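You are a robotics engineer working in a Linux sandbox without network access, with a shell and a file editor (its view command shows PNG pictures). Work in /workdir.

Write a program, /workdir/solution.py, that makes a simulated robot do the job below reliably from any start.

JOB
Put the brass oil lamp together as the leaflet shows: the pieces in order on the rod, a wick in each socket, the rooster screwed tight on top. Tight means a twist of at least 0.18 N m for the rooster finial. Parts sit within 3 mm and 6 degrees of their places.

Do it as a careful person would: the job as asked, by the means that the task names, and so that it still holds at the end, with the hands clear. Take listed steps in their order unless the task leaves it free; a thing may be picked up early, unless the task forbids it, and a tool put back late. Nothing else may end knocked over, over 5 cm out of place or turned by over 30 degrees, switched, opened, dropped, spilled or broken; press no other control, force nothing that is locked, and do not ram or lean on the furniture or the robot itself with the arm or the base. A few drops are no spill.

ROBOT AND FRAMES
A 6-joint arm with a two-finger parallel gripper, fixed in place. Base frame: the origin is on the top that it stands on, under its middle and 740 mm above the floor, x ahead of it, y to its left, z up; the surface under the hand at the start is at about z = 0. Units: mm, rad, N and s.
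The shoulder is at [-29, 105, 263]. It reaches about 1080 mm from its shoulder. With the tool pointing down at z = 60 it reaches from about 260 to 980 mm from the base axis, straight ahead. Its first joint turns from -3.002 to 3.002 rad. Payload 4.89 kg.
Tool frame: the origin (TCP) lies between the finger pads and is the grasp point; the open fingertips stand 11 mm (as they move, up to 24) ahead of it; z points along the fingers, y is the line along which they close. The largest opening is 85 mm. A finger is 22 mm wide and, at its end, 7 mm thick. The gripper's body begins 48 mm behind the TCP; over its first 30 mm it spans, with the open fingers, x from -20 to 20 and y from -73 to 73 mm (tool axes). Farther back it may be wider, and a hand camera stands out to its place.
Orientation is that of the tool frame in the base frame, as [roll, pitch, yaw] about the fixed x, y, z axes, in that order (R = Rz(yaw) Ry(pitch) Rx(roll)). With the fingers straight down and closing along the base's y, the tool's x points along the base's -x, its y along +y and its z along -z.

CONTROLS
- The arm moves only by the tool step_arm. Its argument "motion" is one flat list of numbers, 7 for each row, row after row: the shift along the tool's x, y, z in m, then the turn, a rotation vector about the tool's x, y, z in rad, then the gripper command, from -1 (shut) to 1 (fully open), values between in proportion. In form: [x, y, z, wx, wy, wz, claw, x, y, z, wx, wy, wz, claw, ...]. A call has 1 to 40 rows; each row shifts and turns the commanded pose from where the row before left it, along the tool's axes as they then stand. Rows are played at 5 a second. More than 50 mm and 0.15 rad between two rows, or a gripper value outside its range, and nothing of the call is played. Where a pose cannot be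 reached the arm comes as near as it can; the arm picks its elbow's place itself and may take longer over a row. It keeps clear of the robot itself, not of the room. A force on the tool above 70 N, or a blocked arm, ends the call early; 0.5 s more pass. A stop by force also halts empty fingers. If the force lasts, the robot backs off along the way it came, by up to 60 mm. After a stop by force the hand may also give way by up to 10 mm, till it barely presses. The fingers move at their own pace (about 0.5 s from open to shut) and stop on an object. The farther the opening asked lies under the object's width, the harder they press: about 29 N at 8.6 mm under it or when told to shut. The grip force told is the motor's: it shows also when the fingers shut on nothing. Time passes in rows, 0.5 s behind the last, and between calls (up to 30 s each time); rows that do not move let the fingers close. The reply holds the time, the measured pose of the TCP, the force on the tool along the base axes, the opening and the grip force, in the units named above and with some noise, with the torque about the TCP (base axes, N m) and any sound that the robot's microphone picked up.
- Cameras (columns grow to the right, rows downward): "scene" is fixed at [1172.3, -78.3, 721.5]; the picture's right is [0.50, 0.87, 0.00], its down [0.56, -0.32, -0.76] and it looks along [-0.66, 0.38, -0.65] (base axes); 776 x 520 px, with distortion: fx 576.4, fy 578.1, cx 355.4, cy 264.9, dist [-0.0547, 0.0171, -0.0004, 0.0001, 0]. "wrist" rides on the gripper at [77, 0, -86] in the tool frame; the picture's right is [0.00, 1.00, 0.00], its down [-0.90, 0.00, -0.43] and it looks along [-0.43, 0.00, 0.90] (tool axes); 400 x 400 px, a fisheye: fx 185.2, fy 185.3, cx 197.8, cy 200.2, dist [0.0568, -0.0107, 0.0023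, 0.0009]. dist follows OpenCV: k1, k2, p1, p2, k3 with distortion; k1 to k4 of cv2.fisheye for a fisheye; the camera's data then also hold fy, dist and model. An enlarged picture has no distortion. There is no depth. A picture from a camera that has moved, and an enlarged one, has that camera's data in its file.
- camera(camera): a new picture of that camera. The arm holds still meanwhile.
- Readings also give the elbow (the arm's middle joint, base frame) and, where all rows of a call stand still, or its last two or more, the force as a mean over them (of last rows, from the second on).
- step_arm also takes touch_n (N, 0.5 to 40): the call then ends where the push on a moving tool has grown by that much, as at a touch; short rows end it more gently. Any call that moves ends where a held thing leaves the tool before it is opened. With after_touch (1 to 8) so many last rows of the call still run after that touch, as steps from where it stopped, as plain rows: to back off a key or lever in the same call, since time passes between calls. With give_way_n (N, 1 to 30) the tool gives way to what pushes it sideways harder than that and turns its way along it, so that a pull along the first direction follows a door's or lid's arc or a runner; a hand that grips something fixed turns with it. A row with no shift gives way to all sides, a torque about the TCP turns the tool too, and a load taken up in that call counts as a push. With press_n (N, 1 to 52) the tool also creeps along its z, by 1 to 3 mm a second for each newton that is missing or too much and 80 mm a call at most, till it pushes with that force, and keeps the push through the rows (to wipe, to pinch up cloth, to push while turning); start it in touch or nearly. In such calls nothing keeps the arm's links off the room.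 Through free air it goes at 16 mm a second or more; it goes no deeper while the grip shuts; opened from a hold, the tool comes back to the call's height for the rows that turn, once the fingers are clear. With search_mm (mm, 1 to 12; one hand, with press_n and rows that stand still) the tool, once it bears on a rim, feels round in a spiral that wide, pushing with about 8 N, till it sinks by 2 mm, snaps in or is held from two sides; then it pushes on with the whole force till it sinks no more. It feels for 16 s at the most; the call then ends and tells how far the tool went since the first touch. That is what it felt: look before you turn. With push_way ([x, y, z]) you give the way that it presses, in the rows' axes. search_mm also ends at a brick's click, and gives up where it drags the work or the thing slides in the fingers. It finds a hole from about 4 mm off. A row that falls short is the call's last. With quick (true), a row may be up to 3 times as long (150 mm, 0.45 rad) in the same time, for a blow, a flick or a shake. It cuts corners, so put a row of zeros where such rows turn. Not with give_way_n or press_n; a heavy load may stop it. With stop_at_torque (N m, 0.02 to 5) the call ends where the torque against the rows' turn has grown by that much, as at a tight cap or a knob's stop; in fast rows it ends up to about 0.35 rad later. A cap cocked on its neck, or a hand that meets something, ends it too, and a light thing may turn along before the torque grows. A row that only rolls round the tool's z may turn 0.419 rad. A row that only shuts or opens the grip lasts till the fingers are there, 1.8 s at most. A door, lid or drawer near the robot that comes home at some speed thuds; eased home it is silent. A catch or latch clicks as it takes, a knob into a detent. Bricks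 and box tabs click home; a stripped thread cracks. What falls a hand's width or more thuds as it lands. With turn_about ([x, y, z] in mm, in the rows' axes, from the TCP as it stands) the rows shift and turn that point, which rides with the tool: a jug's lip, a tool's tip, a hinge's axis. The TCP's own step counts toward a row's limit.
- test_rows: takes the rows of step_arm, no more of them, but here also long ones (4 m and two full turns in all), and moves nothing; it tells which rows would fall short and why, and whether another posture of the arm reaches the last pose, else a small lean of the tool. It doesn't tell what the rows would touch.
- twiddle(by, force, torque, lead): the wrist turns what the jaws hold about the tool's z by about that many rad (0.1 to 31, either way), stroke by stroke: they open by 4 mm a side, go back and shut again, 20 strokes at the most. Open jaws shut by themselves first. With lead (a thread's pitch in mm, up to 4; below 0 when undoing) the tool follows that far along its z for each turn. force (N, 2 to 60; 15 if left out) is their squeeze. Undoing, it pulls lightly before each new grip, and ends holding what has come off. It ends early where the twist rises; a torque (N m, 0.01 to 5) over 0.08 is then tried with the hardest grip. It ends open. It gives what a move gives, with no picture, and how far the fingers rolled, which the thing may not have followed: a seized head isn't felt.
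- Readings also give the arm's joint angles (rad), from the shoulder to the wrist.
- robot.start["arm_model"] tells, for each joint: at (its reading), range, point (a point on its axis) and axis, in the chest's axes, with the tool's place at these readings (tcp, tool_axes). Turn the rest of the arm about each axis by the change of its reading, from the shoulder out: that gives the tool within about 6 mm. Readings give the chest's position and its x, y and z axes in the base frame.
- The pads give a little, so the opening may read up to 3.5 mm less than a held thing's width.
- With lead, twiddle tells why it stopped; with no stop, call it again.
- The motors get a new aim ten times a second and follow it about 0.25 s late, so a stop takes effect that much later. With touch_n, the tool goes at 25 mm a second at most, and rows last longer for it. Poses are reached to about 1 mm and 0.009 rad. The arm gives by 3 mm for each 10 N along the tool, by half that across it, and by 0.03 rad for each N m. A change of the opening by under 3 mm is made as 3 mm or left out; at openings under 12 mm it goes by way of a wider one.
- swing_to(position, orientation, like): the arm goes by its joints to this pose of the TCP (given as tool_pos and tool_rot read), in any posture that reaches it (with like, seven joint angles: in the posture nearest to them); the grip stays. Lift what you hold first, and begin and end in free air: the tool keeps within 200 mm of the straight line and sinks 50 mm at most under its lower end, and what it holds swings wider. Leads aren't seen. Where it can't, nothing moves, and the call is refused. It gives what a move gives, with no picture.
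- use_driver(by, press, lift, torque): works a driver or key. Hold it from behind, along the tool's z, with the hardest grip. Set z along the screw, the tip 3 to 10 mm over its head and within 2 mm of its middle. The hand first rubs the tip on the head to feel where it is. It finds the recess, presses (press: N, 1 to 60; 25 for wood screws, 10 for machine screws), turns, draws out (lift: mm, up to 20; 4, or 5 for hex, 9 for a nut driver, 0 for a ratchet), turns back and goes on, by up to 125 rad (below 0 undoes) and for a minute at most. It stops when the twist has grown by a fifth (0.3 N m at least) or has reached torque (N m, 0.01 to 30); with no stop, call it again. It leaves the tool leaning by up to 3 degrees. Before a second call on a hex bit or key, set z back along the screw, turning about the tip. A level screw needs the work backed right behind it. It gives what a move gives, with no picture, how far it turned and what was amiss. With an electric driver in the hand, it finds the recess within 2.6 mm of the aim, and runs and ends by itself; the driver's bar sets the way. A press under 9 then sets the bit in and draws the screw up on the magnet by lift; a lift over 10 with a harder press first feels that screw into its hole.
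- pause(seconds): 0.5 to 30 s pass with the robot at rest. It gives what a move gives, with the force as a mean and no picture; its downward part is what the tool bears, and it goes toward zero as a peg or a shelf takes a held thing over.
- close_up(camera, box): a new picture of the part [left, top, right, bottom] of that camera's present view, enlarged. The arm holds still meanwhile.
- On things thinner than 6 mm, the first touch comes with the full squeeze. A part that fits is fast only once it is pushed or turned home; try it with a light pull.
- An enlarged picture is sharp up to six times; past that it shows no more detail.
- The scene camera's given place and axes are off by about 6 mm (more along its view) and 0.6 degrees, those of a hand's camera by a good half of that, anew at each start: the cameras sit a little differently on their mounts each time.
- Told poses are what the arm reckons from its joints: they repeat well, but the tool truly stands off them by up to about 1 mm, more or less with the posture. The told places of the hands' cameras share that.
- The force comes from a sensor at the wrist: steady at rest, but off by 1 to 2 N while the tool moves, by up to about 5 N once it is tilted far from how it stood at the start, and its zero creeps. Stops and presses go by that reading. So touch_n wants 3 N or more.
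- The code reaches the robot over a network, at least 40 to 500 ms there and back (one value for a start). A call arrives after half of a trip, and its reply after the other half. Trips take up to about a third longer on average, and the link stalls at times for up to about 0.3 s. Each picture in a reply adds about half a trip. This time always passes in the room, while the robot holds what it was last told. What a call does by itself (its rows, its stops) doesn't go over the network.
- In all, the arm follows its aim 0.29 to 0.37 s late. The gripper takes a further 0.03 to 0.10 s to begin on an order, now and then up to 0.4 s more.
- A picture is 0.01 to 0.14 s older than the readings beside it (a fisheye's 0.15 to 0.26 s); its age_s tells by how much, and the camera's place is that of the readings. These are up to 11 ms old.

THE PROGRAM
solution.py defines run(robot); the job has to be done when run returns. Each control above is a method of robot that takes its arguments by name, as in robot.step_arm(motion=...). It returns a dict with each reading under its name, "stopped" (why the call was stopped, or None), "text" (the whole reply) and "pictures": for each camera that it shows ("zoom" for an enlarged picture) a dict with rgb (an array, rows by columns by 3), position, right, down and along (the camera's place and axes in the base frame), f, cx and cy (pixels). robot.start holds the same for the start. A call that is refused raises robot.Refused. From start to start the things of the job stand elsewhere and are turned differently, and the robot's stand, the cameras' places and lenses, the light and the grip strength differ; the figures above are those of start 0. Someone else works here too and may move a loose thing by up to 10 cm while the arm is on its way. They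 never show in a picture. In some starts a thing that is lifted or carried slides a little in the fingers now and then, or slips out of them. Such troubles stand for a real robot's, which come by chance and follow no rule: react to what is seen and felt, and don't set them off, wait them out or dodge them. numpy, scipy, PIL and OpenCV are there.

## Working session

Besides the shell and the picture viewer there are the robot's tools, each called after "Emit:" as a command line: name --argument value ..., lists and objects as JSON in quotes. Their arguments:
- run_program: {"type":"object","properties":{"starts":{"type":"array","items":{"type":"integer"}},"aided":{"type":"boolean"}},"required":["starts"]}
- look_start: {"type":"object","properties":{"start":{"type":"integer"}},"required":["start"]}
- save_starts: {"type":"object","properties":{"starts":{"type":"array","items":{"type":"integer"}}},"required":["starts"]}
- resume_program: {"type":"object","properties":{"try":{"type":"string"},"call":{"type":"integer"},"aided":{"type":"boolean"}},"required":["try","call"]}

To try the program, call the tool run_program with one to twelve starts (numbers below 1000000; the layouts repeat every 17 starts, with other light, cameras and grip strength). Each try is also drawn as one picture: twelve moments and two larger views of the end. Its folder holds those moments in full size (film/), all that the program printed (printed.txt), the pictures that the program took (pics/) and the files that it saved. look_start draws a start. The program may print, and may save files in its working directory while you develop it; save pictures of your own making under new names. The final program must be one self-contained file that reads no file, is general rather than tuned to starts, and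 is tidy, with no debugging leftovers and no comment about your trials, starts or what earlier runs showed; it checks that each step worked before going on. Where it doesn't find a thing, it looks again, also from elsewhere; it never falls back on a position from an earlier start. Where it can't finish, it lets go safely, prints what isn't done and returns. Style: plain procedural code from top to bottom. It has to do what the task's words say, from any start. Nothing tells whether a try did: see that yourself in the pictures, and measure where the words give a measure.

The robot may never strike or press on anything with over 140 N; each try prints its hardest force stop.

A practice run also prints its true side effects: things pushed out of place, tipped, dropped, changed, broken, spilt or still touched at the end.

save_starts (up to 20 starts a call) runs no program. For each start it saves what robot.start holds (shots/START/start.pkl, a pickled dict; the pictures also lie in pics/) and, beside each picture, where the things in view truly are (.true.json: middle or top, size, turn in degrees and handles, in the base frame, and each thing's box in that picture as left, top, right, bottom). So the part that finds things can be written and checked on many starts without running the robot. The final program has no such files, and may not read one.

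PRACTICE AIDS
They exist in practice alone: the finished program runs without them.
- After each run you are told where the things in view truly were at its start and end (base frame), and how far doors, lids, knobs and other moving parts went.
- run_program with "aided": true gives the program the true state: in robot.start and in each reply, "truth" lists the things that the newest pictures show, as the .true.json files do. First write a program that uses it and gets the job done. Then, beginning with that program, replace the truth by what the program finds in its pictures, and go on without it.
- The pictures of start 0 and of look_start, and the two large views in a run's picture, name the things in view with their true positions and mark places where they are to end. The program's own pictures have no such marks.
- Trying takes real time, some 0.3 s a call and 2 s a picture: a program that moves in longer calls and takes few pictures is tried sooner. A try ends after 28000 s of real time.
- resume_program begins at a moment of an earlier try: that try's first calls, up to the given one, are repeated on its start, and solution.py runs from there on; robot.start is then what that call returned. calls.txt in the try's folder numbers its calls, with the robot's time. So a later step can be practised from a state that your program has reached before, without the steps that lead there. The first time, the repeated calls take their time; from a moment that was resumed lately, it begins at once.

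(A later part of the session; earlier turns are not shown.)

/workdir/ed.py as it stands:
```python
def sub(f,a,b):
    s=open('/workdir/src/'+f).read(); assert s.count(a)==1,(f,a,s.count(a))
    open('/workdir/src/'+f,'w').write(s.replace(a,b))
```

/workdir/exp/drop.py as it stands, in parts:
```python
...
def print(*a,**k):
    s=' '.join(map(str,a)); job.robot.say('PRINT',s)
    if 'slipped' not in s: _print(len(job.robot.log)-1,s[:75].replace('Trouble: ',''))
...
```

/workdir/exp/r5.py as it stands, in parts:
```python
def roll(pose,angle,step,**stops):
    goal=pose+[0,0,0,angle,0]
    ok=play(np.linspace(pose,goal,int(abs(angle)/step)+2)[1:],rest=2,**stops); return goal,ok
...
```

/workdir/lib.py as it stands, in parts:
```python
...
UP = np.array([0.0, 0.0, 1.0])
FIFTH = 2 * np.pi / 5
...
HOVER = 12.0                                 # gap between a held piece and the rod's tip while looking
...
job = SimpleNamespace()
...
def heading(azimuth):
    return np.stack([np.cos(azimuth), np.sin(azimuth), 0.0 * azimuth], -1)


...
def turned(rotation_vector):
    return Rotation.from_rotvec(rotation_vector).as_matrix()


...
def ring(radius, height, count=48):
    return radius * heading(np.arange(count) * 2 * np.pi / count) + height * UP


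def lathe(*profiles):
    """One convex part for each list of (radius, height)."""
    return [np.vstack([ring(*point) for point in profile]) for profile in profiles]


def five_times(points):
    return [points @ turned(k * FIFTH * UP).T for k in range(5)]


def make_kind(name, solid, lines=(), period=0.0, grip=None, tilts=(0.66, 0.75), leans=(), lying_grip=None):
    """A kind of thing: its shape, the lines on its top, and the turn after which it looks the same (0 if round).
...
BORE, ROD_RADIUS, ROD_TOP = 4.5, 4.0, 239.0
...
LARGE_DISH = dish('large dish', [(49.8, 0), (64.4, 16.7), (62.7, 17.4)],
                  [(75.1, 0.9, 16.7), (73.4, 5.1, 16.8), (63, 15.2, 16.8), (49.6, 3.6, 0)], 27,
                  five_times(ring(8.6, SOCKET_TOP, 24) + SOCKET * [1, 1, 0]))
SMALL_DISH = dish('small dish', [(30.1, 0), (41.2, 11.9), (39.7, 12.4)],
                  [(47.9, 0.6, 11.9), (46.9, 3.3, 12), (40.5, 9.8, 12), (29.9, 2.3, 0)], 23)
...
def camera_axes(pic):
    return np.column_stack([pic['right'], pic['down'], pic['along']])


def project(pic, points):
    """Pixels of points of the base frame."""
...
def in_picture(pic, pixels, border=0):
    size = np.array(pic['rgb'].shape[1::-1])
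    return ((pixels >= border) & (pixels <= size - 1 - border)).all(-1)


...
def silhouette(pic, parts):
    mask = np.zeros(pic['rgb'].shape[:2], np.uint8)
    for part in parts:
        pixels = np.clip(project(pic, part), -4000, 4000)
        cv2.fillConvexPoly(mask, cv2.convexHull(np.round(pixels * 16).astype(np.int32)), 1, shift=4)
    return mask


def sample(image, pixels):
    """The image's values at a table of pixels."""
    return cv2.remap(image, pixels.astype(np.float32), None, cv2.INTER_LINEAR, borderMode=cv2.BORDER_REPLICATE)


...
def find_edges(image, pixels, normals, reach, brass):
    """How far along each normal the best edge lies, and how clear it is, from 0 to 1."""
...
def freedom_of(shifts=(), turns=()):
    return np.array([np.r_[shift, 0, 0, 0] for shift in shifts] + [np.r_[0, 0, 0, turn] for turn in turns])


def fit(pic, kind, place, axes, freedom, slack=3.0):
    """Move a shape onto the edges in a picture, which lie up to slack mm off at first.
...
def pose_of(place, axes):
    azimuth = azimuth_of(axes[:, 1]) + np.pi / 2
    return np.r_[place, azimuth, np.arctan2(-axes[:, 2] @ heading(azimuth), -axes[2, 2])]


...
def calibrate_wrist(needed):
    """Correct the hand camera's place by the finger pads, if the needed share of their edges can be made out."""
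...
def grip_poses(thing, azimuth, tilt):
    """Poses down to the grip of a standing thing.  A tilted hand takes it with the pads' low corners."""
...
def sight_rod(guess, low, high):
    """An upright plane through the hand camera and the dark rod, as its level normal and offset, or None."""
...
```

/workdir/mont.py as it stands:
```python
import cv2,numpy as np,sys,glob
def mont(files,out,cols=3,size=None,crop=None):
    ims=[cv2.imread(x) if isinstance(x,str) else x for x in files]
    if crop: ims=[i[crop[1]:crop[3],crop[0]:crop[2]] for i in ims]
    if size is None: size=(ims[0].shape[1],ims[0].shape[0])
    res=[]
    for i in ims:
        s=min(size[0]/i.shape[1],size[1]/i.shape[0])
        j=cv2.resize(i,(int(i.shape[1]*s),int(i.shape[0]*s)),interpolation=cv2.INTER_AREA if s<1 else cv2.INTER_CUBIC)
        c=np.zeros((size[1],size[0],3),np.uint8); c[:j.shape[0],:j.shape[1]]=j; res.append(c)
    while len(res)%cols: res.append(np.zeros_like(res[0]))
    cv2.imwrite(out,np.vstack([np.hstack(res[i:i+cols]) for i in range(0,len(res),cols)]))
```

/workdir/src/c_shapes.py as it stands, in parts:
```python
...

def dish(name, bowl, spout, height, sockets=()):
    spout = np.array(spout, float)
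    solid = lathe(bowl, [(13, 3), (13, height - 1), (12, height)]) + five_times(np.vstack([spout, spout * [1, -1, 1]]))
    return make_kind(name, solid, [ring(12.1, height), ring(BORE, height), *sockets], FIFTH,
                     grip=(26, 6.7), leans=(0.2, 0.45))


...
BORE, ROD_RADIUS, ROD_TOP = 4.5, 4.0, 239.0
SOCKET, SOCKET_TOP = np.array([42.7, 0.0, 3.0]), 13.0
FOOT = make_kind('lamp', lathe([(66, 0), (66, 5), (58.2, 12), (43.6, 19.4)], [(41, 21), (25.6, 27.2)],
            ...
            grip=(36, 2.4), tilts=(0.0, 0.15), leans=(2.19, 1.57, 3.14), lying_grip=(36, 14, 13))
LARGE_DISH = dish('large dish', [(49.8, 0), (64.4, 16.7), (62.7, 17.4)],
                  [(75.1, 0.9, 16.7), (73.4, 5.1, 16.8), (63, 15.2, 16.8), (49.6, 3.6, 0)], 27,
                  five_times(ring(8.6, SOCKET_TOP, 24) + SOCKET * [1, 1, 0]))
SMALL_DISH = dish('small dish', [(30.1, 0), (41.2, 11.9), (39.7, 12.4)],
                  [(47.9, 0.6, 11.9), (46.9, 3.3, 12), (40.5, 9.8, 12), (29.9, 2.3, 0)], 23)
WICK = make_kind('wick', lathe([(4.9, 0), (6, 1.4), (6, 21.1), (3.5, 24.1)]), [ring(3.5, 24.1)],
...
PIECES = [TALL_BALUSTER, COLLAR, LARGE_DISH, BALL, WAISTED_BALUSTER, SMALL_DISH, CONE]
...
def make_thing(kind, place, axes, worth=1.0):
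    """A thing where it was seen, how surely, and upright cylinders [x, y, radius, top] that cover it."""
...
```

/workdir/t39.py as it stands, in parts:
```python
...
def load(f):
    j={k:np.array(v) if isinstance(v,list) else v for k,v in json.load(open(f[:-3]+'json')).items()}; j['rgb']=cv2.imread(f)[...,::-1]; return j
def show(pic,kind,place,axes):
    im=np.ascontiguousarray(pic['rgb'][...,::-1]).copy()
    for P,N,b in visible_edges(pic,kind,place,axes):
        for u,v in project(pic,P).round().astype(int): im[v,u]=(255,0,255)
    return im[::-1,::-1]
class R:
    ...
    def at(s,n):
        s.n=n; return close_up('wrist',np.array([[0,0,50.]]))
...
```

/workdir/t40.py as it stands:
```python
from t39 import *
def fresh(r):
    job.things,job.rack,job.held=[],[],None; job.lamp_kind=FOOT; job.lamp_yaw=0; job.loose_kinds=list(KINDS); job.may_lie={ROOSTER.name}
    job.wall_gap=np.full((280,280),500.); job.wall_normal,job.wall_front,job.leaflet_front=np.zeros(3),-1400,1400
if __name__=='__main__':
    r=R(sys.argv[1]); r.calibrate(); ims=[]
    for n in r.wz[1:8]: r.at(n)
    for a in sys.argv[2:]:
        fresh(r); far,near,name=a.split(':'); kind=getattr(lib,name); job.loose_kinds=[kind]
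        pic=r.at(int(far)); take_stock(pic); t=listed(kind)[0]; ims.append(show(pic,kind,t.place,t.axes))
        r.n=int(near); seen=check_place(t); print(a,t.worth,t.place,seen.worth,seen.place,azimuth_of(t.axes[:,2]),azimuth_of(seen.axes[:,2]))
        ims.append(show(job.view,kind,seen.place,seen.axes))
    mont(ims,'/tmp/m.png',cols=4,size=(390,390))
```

View /tmp/m.png

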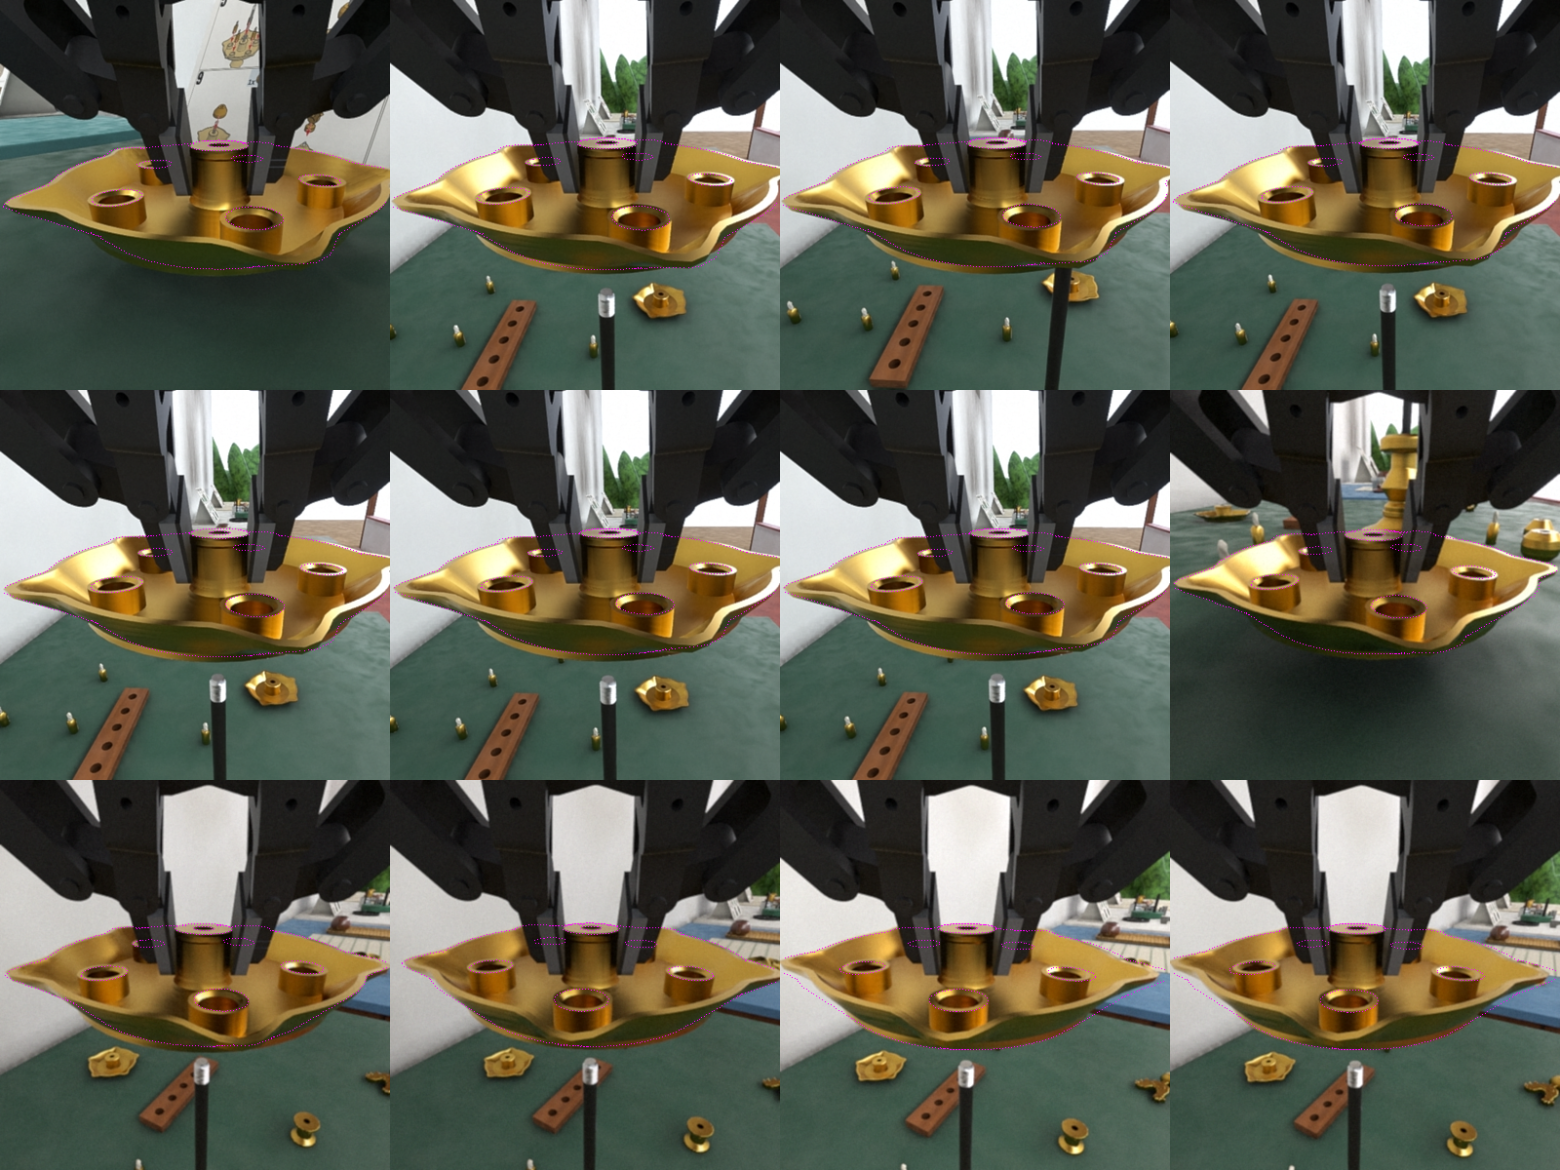

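```bash
cd /workdir && python3 - <<'E'
import cv2,json
from mont import mont
ims=[cv2.resize(cv2.imread(f'runs/{r}/pics/{n:03d}_zoom.png')[::-1,::-1][120:300],None,fx=3.8,fy=3.8,interpolation=cv2.INTER_CUBIC) for r,n in (('051_start4017',147),('051_start4018',310))]
import numpy as np
cv2.imwrite('/tmp/m.png',np.vstack(ims))
d=json.load(open('shots/5000/pics/000_scene.true.json')); d=d if isinstance(d,list) else d.get('things',d)
for t in d: print({k:v for k,v in t.items() if k in('name','size','yaw','centre')})
E
```

```text
{'name': 'oil lamp foot', 'centre': [460.0, 349.0, 119.0], 'size': [132.0, 132.0, 239.0], 'yaw': -17.0}
{'name': 'tall baluster', 'centre': [563.0, 102.0, 24.0], 'size': [42.0, 42.0, 48.0], 'yaw': 107.0}
{'name': 'flat lamp collar', 'centre': [615.0, 553.0, 7.0], 'size': [46.0, 46.0, 13.0], 'yaw': 21.0}
{'name': 'large oil dish', 'centre': [247.0, 332.0, 14.0], 'size': [142.0, 139.0, 27.0], 'yaw': 6.0}
{'name': 'ball bead', 'centre': [363.0, 79.0, 13.0], 'size': [34.0, 34.0, 26.0], 'yaw': -50.0}
{'name': 'waisted baluster', 'centre': [686.0, 538.0, 16.0], 'size': [32.0, 32.0, 32.0], 'yaw': 175.0}
{'name': 'small oil dish', 'centre': [921.0, 457.0, 12.0], 'size': [91.0, 89.0, 23.0], 'yaw': 152.0}
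{'name': 'cone bead', 'centre': [375.0, 150.0, 10.0], 'size': [36.0, 36.0, 20.0], 'yaw': -72.0}
{'name': 'lamp wick', 'centre': [532.0, 514.0, 18.0], 'size': [12.0, 12.0, 36.0], 'yaw': 144.0}
{'name': 'lamp wick', 'centre': [510.0, 156.0, 18.0], 'size': [12.0, 12.0, 36.0], 'yaw': -160.0}
{'name': 'lamp wick', 'centre': [748.0, 317.0, 18.0], 'size': [12.0, 12.0, 36.0], 'yaw': 165.0}
{'name': 'lamp wick', 'centre': [655.0, 482.0, 18.0], 'size': [12.0, 12.0, 36.0], 'yaw': 31.0}
{'name': 'lamp wick', 'centre': [613.0, 107.0, 18.0], 'size': [12.0, 12.0, 36.0], 'yaw': -63.0}
{'name': 'rooster finial', 'centre': [498.0, 215.0, 10.0], 'size': [53.0, 26.0, 64.0], 'yaw': 74.0}
{'name': 'lamp leaflet', 'centre': [255.0, 598.0, 133.0], 'size': [420.0, 193.0, 265.0], 'yaw': 2.0}
```

View /tmp/m.png

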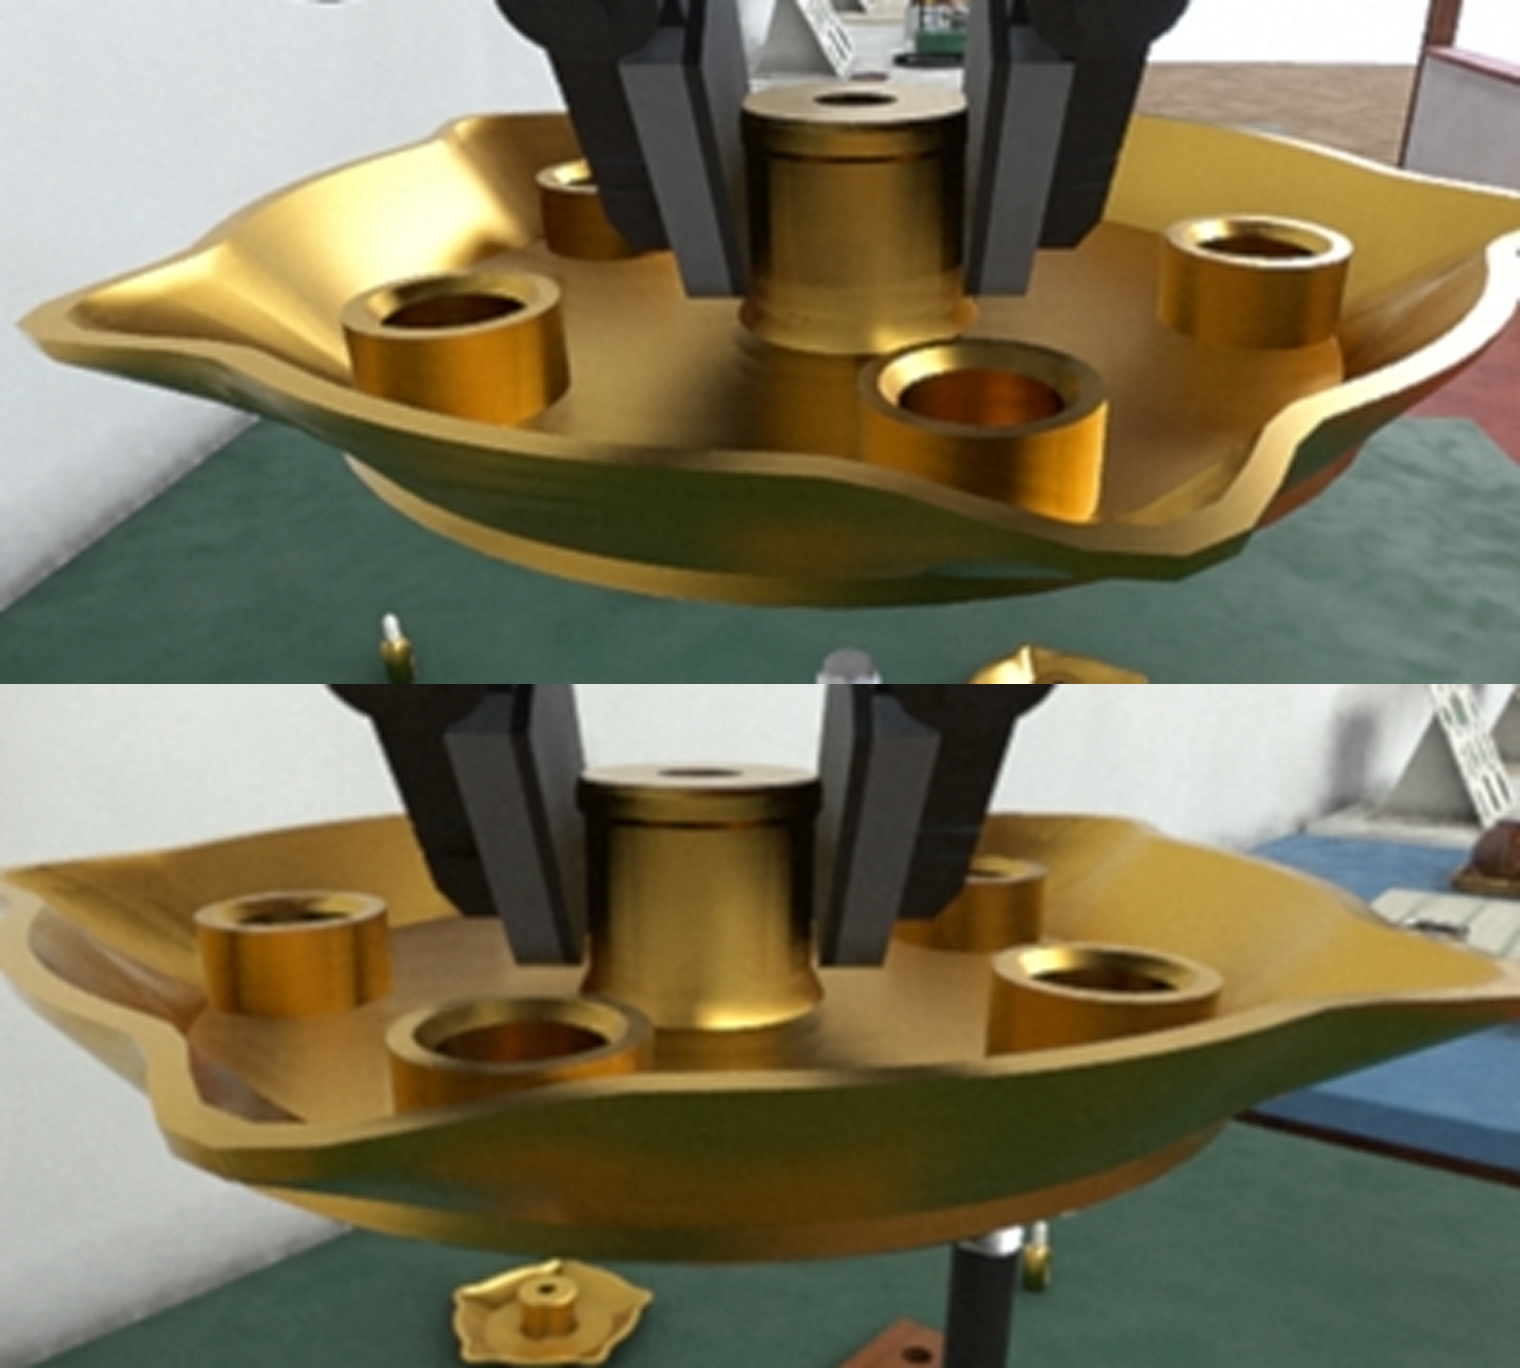

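```bash
cd /workdir && cat > t48.py <<'E'
# collect pictures of the dishes with rough poses: held, before the grasp, far, on the rod
from t40 import *
import pickle
out=[]
for d in sorted(sum((glob.glob(a) for a in sys.argv[2:]),[])):
    run=d.split('/')[1]; r=R(run)
    if len(r.wz)<60: continue
    for k in (0,1):
        r.at(r.wz[k])
        if calibrate_wrist(0.9): break
    for n in r.wz[1:8]: r.at(n)
    P=[]
    for n in r.wz:
        j=json.load(open(f'{d}/pics/{n:03d}_zoom.json')); ax=camera_axes(j)@job.told_axes.T; P.append(np.r_[pose_of(np.array(j['position'])-ax@job.told_place,ax),n])
    count=0; first=None
    def keep(tag,kind,n,guess,rise):
        r.at(int(n)); fr=freedom_of(np.diag([3,3,rise]),[.1*UP])
        b=max((fit(job.view,kind,guess+s,turned(y*UP),fr,5) for y in np.arange(6)*FIFTH/6 for s in (0,)),key=lambda f:f[2])
        if b[2]>.45:
            pic={k:v for k,v in job.view.items() if k not in('bare','pale','wood','brass')}; pic['smooth']=pic['smooth'].astype(np.float16); pic['rgb']=np.empty((400,400,0))
            out.append(dict(run=run,tag=tag,kind=kind.name,pic=pic,place=b[0],axes=b[1],guess=guess,tool=(job.place,job.axes)))
        return b
    for i in range(4,len(P)-4):
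        h,a,b,c,e=P[i-1:i+4]
        if abs(np.linalg.norm(a[:3]-b[:3])-64)<5 and abs(a[2]-b[2])<3 and a[2]>260 and np.linalg.norm(c[:3]-b[:3])<2 and count<7:
            kind=PIECES[count]; mid=(a+b)/2; done=e[2]<h[2]-15 and e[2]>kind.seat+20
            if kind.period:
                t=make_thing(kind,np.zeros(3),np.eye(3)); base=lambda p:p[:3]-grip_poses(t,p[3],p[4])[-1][:3]
                if first is None:
                    far,near=P[i-4],P[i-3]
                    if near[2]<40 and far[2]>130:
                        f=keep('near',kind,near[5],base(near)*[1,1,0],1); keep('far',kind,far[5],f[0]*[1,1,0],.3)
                    keep('held',kind,c[5],base(c),3)
                if done:
                    guess=base(mid)*[1,1,0]; high=min(ROD_TOP-17,ROD_TOP+HOVER-0.65*np.abs(kind.points[:,:2]).max()); low=max(high-25,kind.seat+1); planes=[]
                    for p in (a,b): r.n=int(p[5]); planes.append(sight_rod(guess,low,high))
                    if None not in planes:
                        rod=np.r_[np.linalg.solve(*map(np.array,zip(*planes))),0]; keep('rod',kind,e[5],rod+kind.seat*UP,1)
            first=i
            if done: count+=1; first=None
pickle.dump(out,open(sys.argv[1],'wb')); print(len(out))
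E
export OMP_NUM_THREADS=1 OPENBLAS_NUM_THREADS=1; (timeout 560 python3 t48.py /tmp/d1.pkl 'runs/046_*' 'runs/034_*' & timeout 560 python3 t48.py /tmp/d2.pkl 'runs/051_*' 'runs/035_*'; wait); ls -la /tmp/d?.pkl
```

```text
182
180
-rw-r--r-- 1 agent agent 174866860 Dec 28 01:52 /tmp/d1.pkl
-rw-r--r-- 1 agent agent 172945254 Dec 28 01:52 /tmp/d2.pkl
```

```bash
cd /workdir && cat > t49.py <<'E'
# joint fit of a dish's shape over many pictures
import pickle,sys,numpy as np
import lib
from lib import *
np.set_printoptions(precision=2,suppress=True,linewidth=200)
big=sys.argv[1]=='L'; K=LARGE_DISH if big else SMALL_DISH
D=[d for f in ('/tmp/d1.pkl','/tmp/d2.pkl') for d in pickle.load(open(f,'rb')) if d['kind']==K.name]
names='rb hb r1 r2 h2 r3 h3 x1 y1 z1 x2 y2 z2 x3 y3 z3 x4 y4 z4 sd sr sh hub'.split()
p=np.array([52,3,50,64.4,16.7,62.7,17.4, 75.1,.9,16.7, 73.4,5.1,16.8, 63,15.2,16.8, 50,3.6,3, 42.7,8.6,13,12.1] if big else
           [31.5,3,30,41.2,11.9,39.7,12.4, 47.9,.6,11.9, 46.9,3.3,12, 40.5,9.8,12, 30,2.3,3, 42.7,8.6,13,12.1])
def shape(p):
    rb,hb,r1,r2,h2,r3,h3=p[:7]; sp=p[7:19].reshape(4,3); sd,sr,sh,hub=p[19:]; H=K.height
    solid=lathe([(rb,0),(rb,hb)],[(r1,hb),(r2,h2),(r3,h3)],[(13,3),(13,H-1),(12,H)])+five_times(np.vstack([sp,sp*[1,-1,1]]))
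    return solid,[ring(hub,H),ring(BORE,H)]+(five_times(ring(sr,sh,24)+[sd,0,0]) if big else [])
def extended(p):
    s0,l0=shape(p); ds=[shape(p+e) for e in np.eye(len(p))]
    ext=lambda i,k,a:np.stack([a]+[d[i][k]-a for d in ds],1)
    return [ext(0,k,a) for k,a in enumerate(s0)],[ext(1,k,a) for k,a in enumerate(l0)]
def tr(pic,loop):
    pixels=project(pic,loop[:,0]); edges=np.roll(pixels,-1,0)-pixels; L=np.linalg.norm(edges,axis=1)+1e-9; ends=np.cumsum(L)
    spots=np.arange(ends[-1]%3/2,ends[-1],max(3,ends[-1]/400)); k=np.searchsorted(ends,spots); rest=((ends[k]-spots)/L[k])[:,None,None]
    return loop[k]*rest+np.roll(loop,-1,0)[k]*(1-rest),edges[k,::-1]*[1,-1]/L[k,None]
def rows(d,S,Ln,reach):
    pic=d['pic']; im=pic['smooth'].astype(np.float32); put=lambda a:a@d['axes'].T+np.r_[[d['place']],np.zeros((len(p),3))]
    parts=[put(a) for a in S]; hulls=[a[cv2.convexHull(project(pic,a[:,0]).astype(np.float32),returnPoints=False)[:,0]] for a in parts]
    P,N=(np.concatenate(c) for c in zip(*(tr(pic,h) for h in hulls)))
    free=sample(silhouette(pic,[a[:,0] for a in parts]),(project(pic,P[:,0])+1.6*N)[None])[0]==0
    E=[(P[free],N[free],True)]+[(*tr(pic,put(l)),False) for l in Ln]; out=[]
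    for P,N,b in E:
        k=in_picture(pic,project(pic,P[:,0]),3); P,N=P[k],N[k]
        if not k.any(): continue
        px=project(pic,P[:,0]); off,w=find_edges(im,px,N,reach,b); F=np.eye(6)
        moves=np.concatenate([F[:,None,:3]+np.cross(F[:,None,3:],P[:,0]-d['place']),P[:,1:].transpose(1,0,2)])
        out.append((((project(pic,P[:,0]+0.001*moves)-px)*N).sum(2).T/0.001,off,w))
    return [np.concatenate(c) for c in zip(*out)]
p0=p.copy()
for it,reach in enumerate([8,8,6,6,5,4,4,3,3,3,2,2,2,2]):
    S,Ln=extended(p); A=np.eye(len(p))/0.15**2; g=A@(p0-p)*0.05; keep=[]; shares=[]
    for d in D:
        J,off,w=rows(d,S,Ln,reach); t=0.1*w/(1+(off/max(reach/3,1))**2)**2; H=J.T@(J*t[:,None]); b=J.T@(t*off)
        sig={'held':[9,9,9,.03,.03,9],'near':[9,9,.6,.003,.003,9],'far':[9,9,.6,.003,.003,9],'rod':[.6,.6,.6,.01,.01,9]}[d['tag']]
        up=d['axes'][:,2]; r=np.r_[d['guess']-d['place'],np.cross(up,UP)]; W=np.diag(1/np.array(sig)**2)
        Hp=np.linalg.inv(H[:6,:6]+W); bp=b[:6]+W@r
        A+=H[6:,6:]-H[6:,:6]@Hp@H[:6,6:]; g+=b[6:]-H[6:,:6]@Hp@bp; keep.append((Hp,bp,H[:6,6:])); shares.append(np.mean((abs(off)<1)*np.clip(2*w-.2,0,1)))
    dp=np.linalg.solve(A,g)*(it>0); p=p+dp
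    for d,(Hp,bp,C) in zip(D,keep):
        x=Hp@(bp-C@dp); d['place']=d['place']+x[:3]; d['axes']=turned(x[3:])@d['axes']
    print(it,reach,[round(np.mean([s for s,d in zip(shares,D) if d['tag']==t]),3) for t in('far','near','held','rod')],flush=True)
print(dict(zip(names,p.round(1).tolist())))
for t in ('far','near','rod'):
    X=np.array([[(d['place']-d['guess'])@heading(pose_of(*d['tool'])[3]),(d['place']-d['guess'])[2]] for d in D if d['tag']==t]); print(t,np.median(X,0),X.std(0))
from t39 import show,mont
S,Ln=shape(p); kind=make_kind('x',S,Ln); ims=[]
for d in D[:8]:
    pic=dict(d['pic'],rgb=d['pic']['smooth'].clip(0,255).astype(np.uint8)); ims.append(show(pic,kind,d['place'],d['axes']))
mont(ims,f'/tmp/m{sys.argv[1]}.png',cols=4,size=(400,400))
E
export OMP_NUM_THREADS=1 OPENBLAS_NUM_THREADS=1; (timeout 560 python3 t49.py L >/tmp/L.txt 2>&1 & timeout 560 python3 t49.py S > /tmp/S.txt 2>&1; wait); cat /tmp/L.txt /tmp/S.txt | sed 's/np.float64//g'; python3 -c "
import cv2,numpy as np; cv2.imwrite('/tmp/m.png',np.vstack([cv2.imread('/tmp/mL.png'),cv2.imread('/tmp/mS.png')]))"
```

```text
0 8 [(0.678), (0.423), (0.438), (0.437)]
1 8 [(0.672), (0.423), (0.472), (0.448)]
2 6 [(0.737), (0.503), (0.535), (0.528)]
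3 6 [(0.773), (0.542), (0.557), (0.558)]
4 5 [(0.815), (0.597), (0.603), (0.626)]
5 4 [(0.845), (0.651), (0.663), (0.697)]
6 4 [(0.843), (0.666), (0.686), (0.723)]
7 3 [(0.866), (0.704), (0.727), (0.766)]
8 3 [(0.861), (0.705), (0.731), (0.768)]
9 3 [(0.857), (0.709), (0.732), (0.77)]
10 2 [(0.887), (0.743), (0.766), (0.797)]
11 2 [(0.886), (0.746), (0.766), (0.8)]
12 2 [(0.885), (0.748), (0.768), (0.799)]
13 2 [(0.885), (0.749), (0.767), (0.798)]
{'rb': 53.5, 'hb': 2.6, 'r1': 50.4, 'r2': 64.3, 'h2': 16.9, 'r3': 62.7, 'h3': 17.3, 'x1': 75.2, 'y1': 0.8, 'z1': 16.3, 'x2': 74.1, 'y2': 4.4, 'z2': 16.5, 'x3': 62.9, 'y3': 15.1, 'z3': 17.0, 'x4': 51.4, 'y4': 4.8, 'z4': 0.9, 'sd': 43.1, 'sr': 7.7, 'sh': 13.0, 'hub': 12.1}
far [0.19 0.03] [1.14 0.24]
near [0.48 0.24] [1.09 0.35]
rod [-0.1   0.21] [0.27 0.38]
0 8 [(0.863), (0.53), (0.453), (0.534)]
1 8 [(0.865), (0.533), (0.468), (0.538)]
2 6 [(0.876), (0.647), (0.597), (0.564)]
3 6 [(0.875), (0.684), (0.655), (0.603)]
4 5 [(0.884), (0.696), (0.688), (0.643)]
5 4 [(0.892), (0.716), (0.712), (0.678)]
6 4 [(0.89), (0.719), (0.717), (0.695)]
7 3 [(0.906), (0.744), (0.737), (0.742)]
8 3 [(0.905), (0.747), (0.736), (0.749)]
9 3 [(0.905), (0.748), (0.738), (0.753)]
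10 2 [(0.932), (0.77), (0.754), (0.778)]
11 2 [(0.934), (0.77), (0.756), (0.78)]
12 2 [(0.933), (0.769), (0.757), (0.781)]
13 2 [(0.933), (0.77), (0.758), (0.781)]
{'rb': 30.3, 'hb': 2.9, 'r1': 30.0, 'r2': 41.2, 'h2': 12.0, 'r3': 39.7, 'h3': 12.4, 'x1': 47.9, 'y1': 0.6, 'z1': 12.0, 'x2': 46.9, 'y2': 3.1, 'z2': 12.0, 'x3': 40.3, 'y3': 9.7, 'z3': 12.0, 'x4': 30.8, 'y4': 3.1, 'z4': 1.6, 'sd': 42.7, 'sr': 8.6, 'sh': 13.0, 'hub': 12.1}
far [0.2  0.05] [0.86 0.12]
near [-0.11  0.25] [1.07 0.51]
rod [-0.16  0.18] [0.28 0.38]
```

View /tmp/m.png

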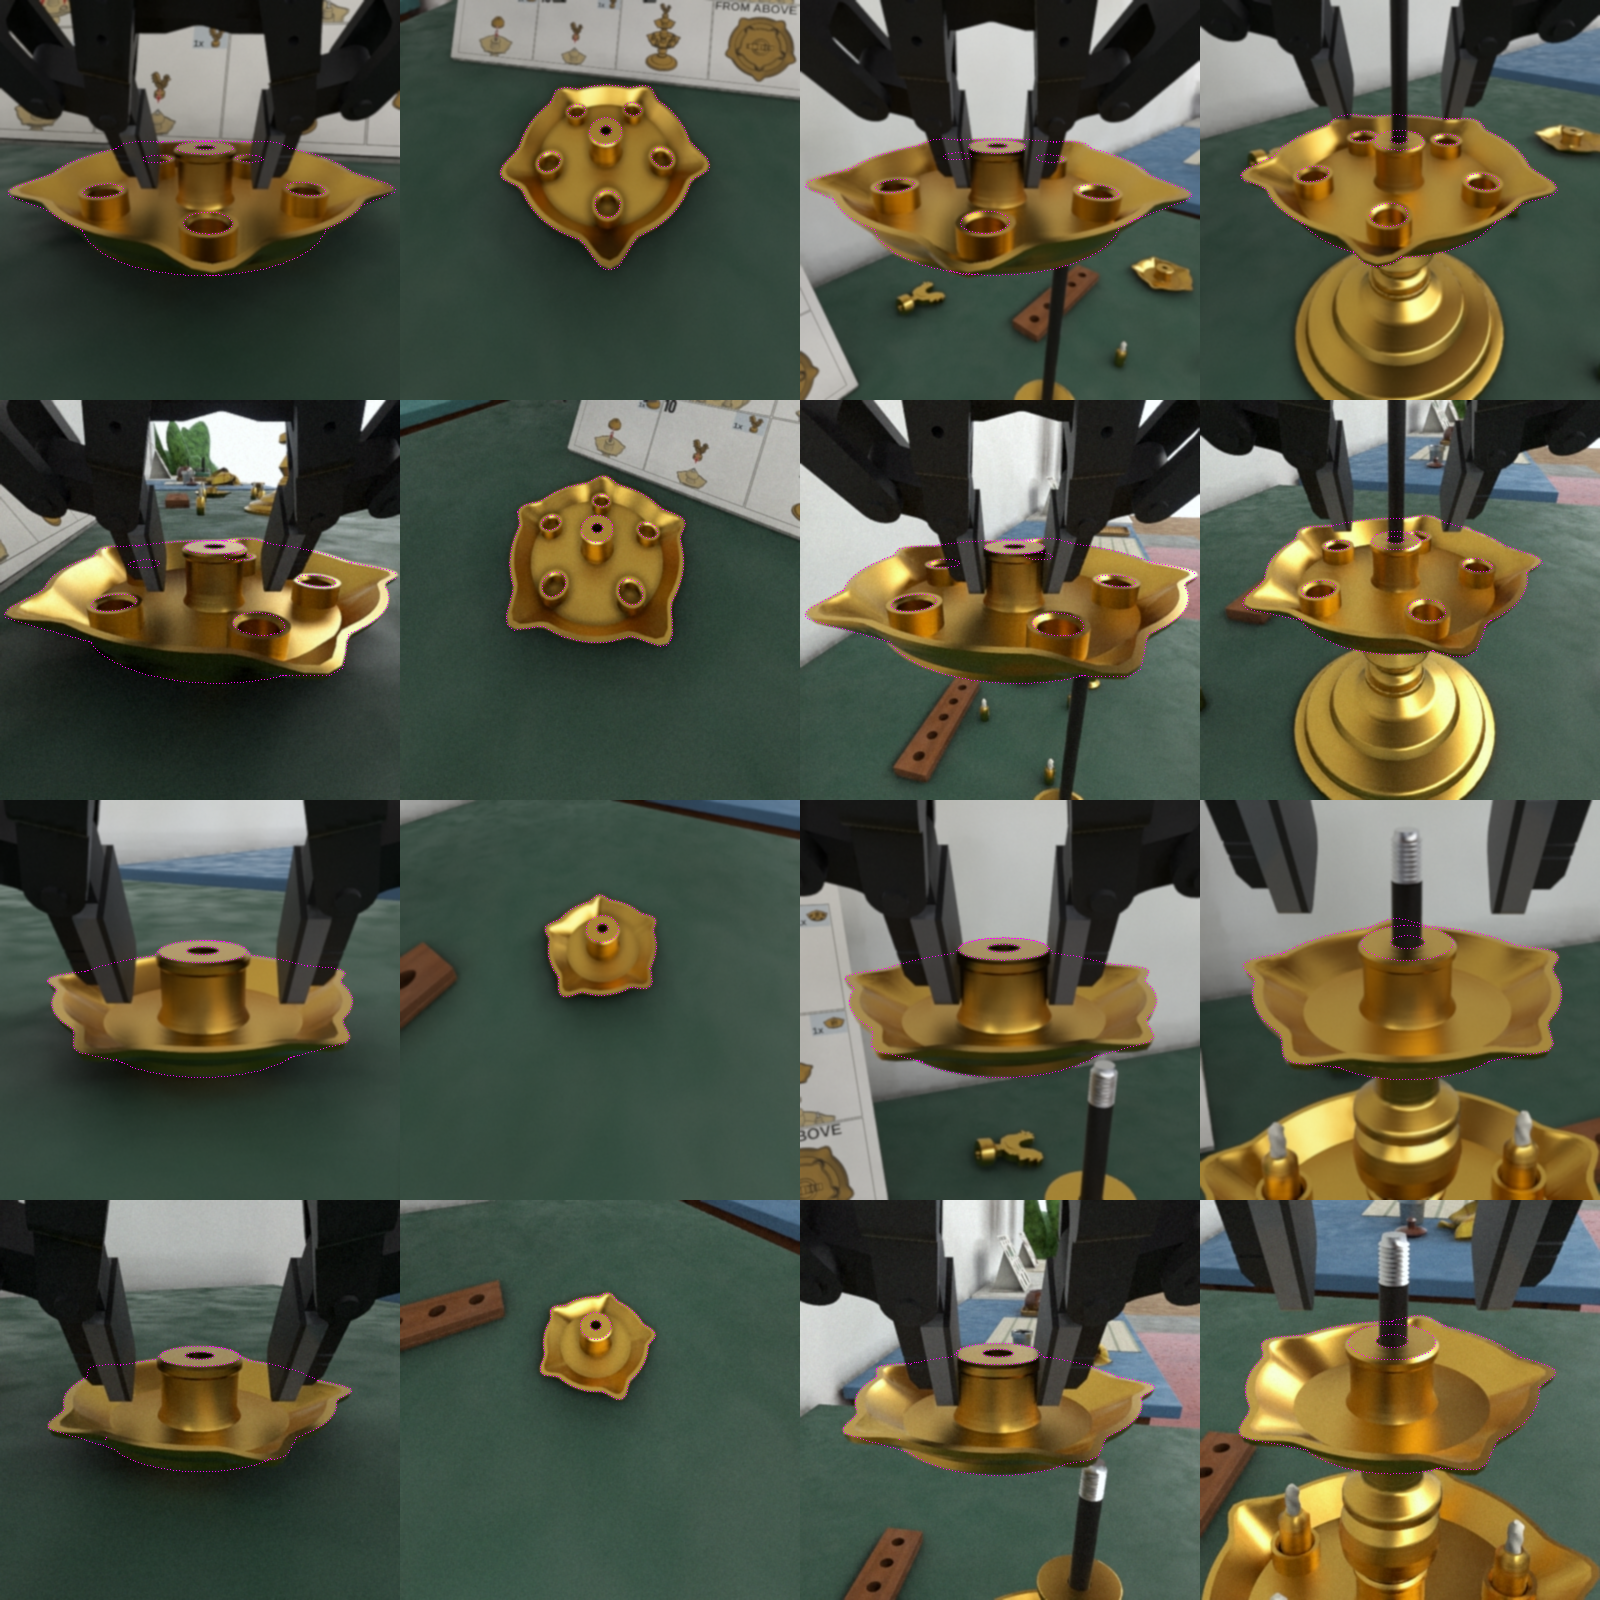

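```bash
cd /workdir && python3 - <<'E'
from ed import sub
f='c_shapes.py'
sub(f,'''def dish(name, bowl, spout, height, sockets=()):
    spout = np.array(spout, float)
    solid = lathe(bowl, [(13, 3), (13, height - 1), (12, height)]) + five_times(np.vstack([spout, spout * [1, -1, 1]]))
''','''def dish(name, base, bowl, spout, height, sockets=()):
    spout = np.array(spout, float)
    solid = lathe([(base, 0), (base, 2.7)], bowl, [(13, 3), (13, height - 1), (12, height)])
    solid += five_times(np.vstack([spout, spout * [1, -1, 1]]))
''')
sub(f,"""'large dish', [(49.8, 0), (64.4, 16.7), (62.7, 17.4)],
                  [(75.1, 0.9, 16.7), (73.4, 5.1, 16.8), (63, 15.2, 16.8), (49.6, 3.6, 0)]""","""'large dish', 53.5, [(50.4, 2.7), (64.3, 16.9), (62.7, 17.3)],
                  [(75.2, 0.8, 16.3), (74.1, 4.4, 16.5), (62.9, 15.1, 17), (51.4, 4.8, 0.9)]""")
sub(f,"""'small dish', [(30.1, 0), (41.2, 11.9), (39.7, 12.4)],
                  [(47.9, 0.6, 11.9), (46.9, 3.3, 12), (40.5, 9.8, 12), (29.9, 2.3, 0)]""","""'small dish', 30.3, [(30, 2.7), (41.2, 12), (39.7, 12.4)],
                  [(47.9, 0.6, 12), (46.9, 3.1, 12), (40.3, 9.7, 12), (30.8, 3.1, 1.6)]""")
sub(f,"ring(8.6, SOCKET_TOP, 24)","ring(7.7, SOCKET_TOP, 24)")
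sub(f,"np.array([42.7, 0.0, 3.0])","np.array([43.0, 0.0, 3.0])")
E
./build.sh; cat > t50.py <<'E'
# spread of the held fit over starts, and seen - rod, for variants of the large dish
import pickle,sys,numpy as np,importlib.util
from lib import *
np.set_printoptions(precision=2,suppress=True,linewidth=200)
D=[d for f in ('/tmp/d1.pkl','/tmp/d2.pkl') for d in pickle.load(open(f,'rb')) if d['kind']=='large dish' and d['tag'] in('held','rod')]
def var(*rs): return make_kind('x',LARGE_DISH.solid,LARGE_DISH.lines[:2]+[l for r in rs for l in five_times(ring(r,13,24)+[43,0,0])],FIFTH)
old=make_kind('x',lathe([(50,0),(64.7,16.7),(63,17.4)],[(13,3),(13,26),(12,27)])+five_times(np.array([(x,y*s,z) for s in(1,-1) for x,y,z in[(75.4,0.9,16.7),(73.7,5.1,16.8),(63.3,15.2,16.8),(49.8,3.6,0)]])),LARGE_DISH.lines[:2]+five_times(ring(8.6,13,24)+[42.7,0,0]),FIFTH)
V={'old':old,'7.7':var(7.7),'8.6':var(8.6),'both':var(7.5,8.6),'none':var()}
for name in sys.argv[1:]:
    K=V[name]; H=[];Rr=[]
    for d in D:
        pic=dict(d['pic'],smooth=d['pic']['smooth'].astype(np.float32)); x,y,z=d['tool'][1].T; hd=heading(pose_of(*d['tool'])[3])
        if d['tag']=='held':
            fr=freedom_of([3*x,.5*y,3*z],[.02*x,.1*y,.02*z,.1*UP]); fs=[fit(pic,K,d['place']+o*hd,d['axes'],fr,s) for o in(-3,0,3) for s in(2,6)]
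            a=np.array([(f[0]-d['guess'])@hd for f in fs]); k=np.argmax([f[2] for f in fs]); H.append((a[k],np.ptp(a),np.ptp(a[1::2]),fs[k][2]))
        else:
            f=fit(pic,K,d['guess'],d['axes'],freedom_of(np.diag([2,2,2]),[.1*UP]),3); Rr.append(((f[0]-d['guess'])@hd,f[2]))
    print(name,'held: along, spread, spread6, share',np.median(H,0),np.std(H,0),np.max(H,0),'rod',np.median(Rr,0),np.std(Rr,0),flush=True)
E
export OMP_NUM_THREADS=1 OPENBLAS_NUM_THREADS=1; (python3 t50.py old 7.7 none & python3 t50.py 8.6 both; wait)
```

```text
1916 solution.py
old held: along, spread, spread6, share [0.47 6.03 0.24 0.64] [1.43 0.98 1.5  0.03] [4.17 8.43 5.95 0.71] rod [-0.52  0.64] [0.97 0.07]
8.6 held: along, spread, spread6, share [0.25 1.36 0.09 0.69] [0.97 1.29 0.12 0.03] [1.7  7.95 0.55 0.78] rod [0.26 0.69] [0.64 0.05]
7.7 held: along, spread, spread6, share [0.38 2.11 0.05 0.79] [1.07 1.41 0.22 0.04] [1.92 7.13 1.58 0.84] rod [0.07 0.79] [0.59 0.04]
both held: along, spread, spread6, share [0.41 1.48 0.06 0.68] [1.04 1.28 0.08 0.04] [2.09 6.9  0.3  0.77] rod [0.21 0.69] [0.6  0.04]
none held: along, spread, spread6, share [0.46 1.8  0.06 0.76] [1.08 1.67 0.2  0.04] [1.94 7.62 1.4  0.82] rod [0.1  0.77] [0.59 0.05]
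```

```bash
cd /workdir; python3 - <<'E'
import glob,json,numpy as np
from lib import *
along=np.array([-0.43,0,0.90]); along/=np.linalg.norm(along); told=np.column_stack([[0,1,0],np.cross(along,[0,1,0]),along])
for d in sorted(sum((glob.glob(a) for a in ('runs/03[1459]_*','runs/046_*','runs/051_*')),[])):
    P=[]
    for f in sorted(glob.glob(f'{d}/pics/*_zoom.json'),key=lambda f:int(f.split('/')[-1].split('_')[0])):
        j=json.load(open(f))
        if j['position'][2]>520 or j['f']>1300: continue
        ax=camera_axes(j)@told.T; P.append(np.r_[pose_of(np.array(j['position'])-ax@[77,0,-86],ax),int(f.split('/')[-1].split('_')[0])])
    T=[(int(a[5]),round(float(a[4]),2)) for a,b in zip(P,P[1:]) if abs(np.linalg.norm(a[:3]-b[:3])-64)<5 and abs(a[2]-b[2])<3 and a[2]>260 and (0.25<a[4]<0.6 or a[4]<-0.06 or a[4]>0.82)]
    if T: print(d,T)
E
```

```text
runs/034_start2010 [(298, 0.59)]
runs/035_start30010 [(149, 0.58)]
runs/046_start4008 [(108, 0.57)]
runs/051_start4018 [(143, 0.49), (160, 0.49), (176, 0.49), (191, 0.49), (207, 0.49), (223, 0.49), (240, 0.49)]
```

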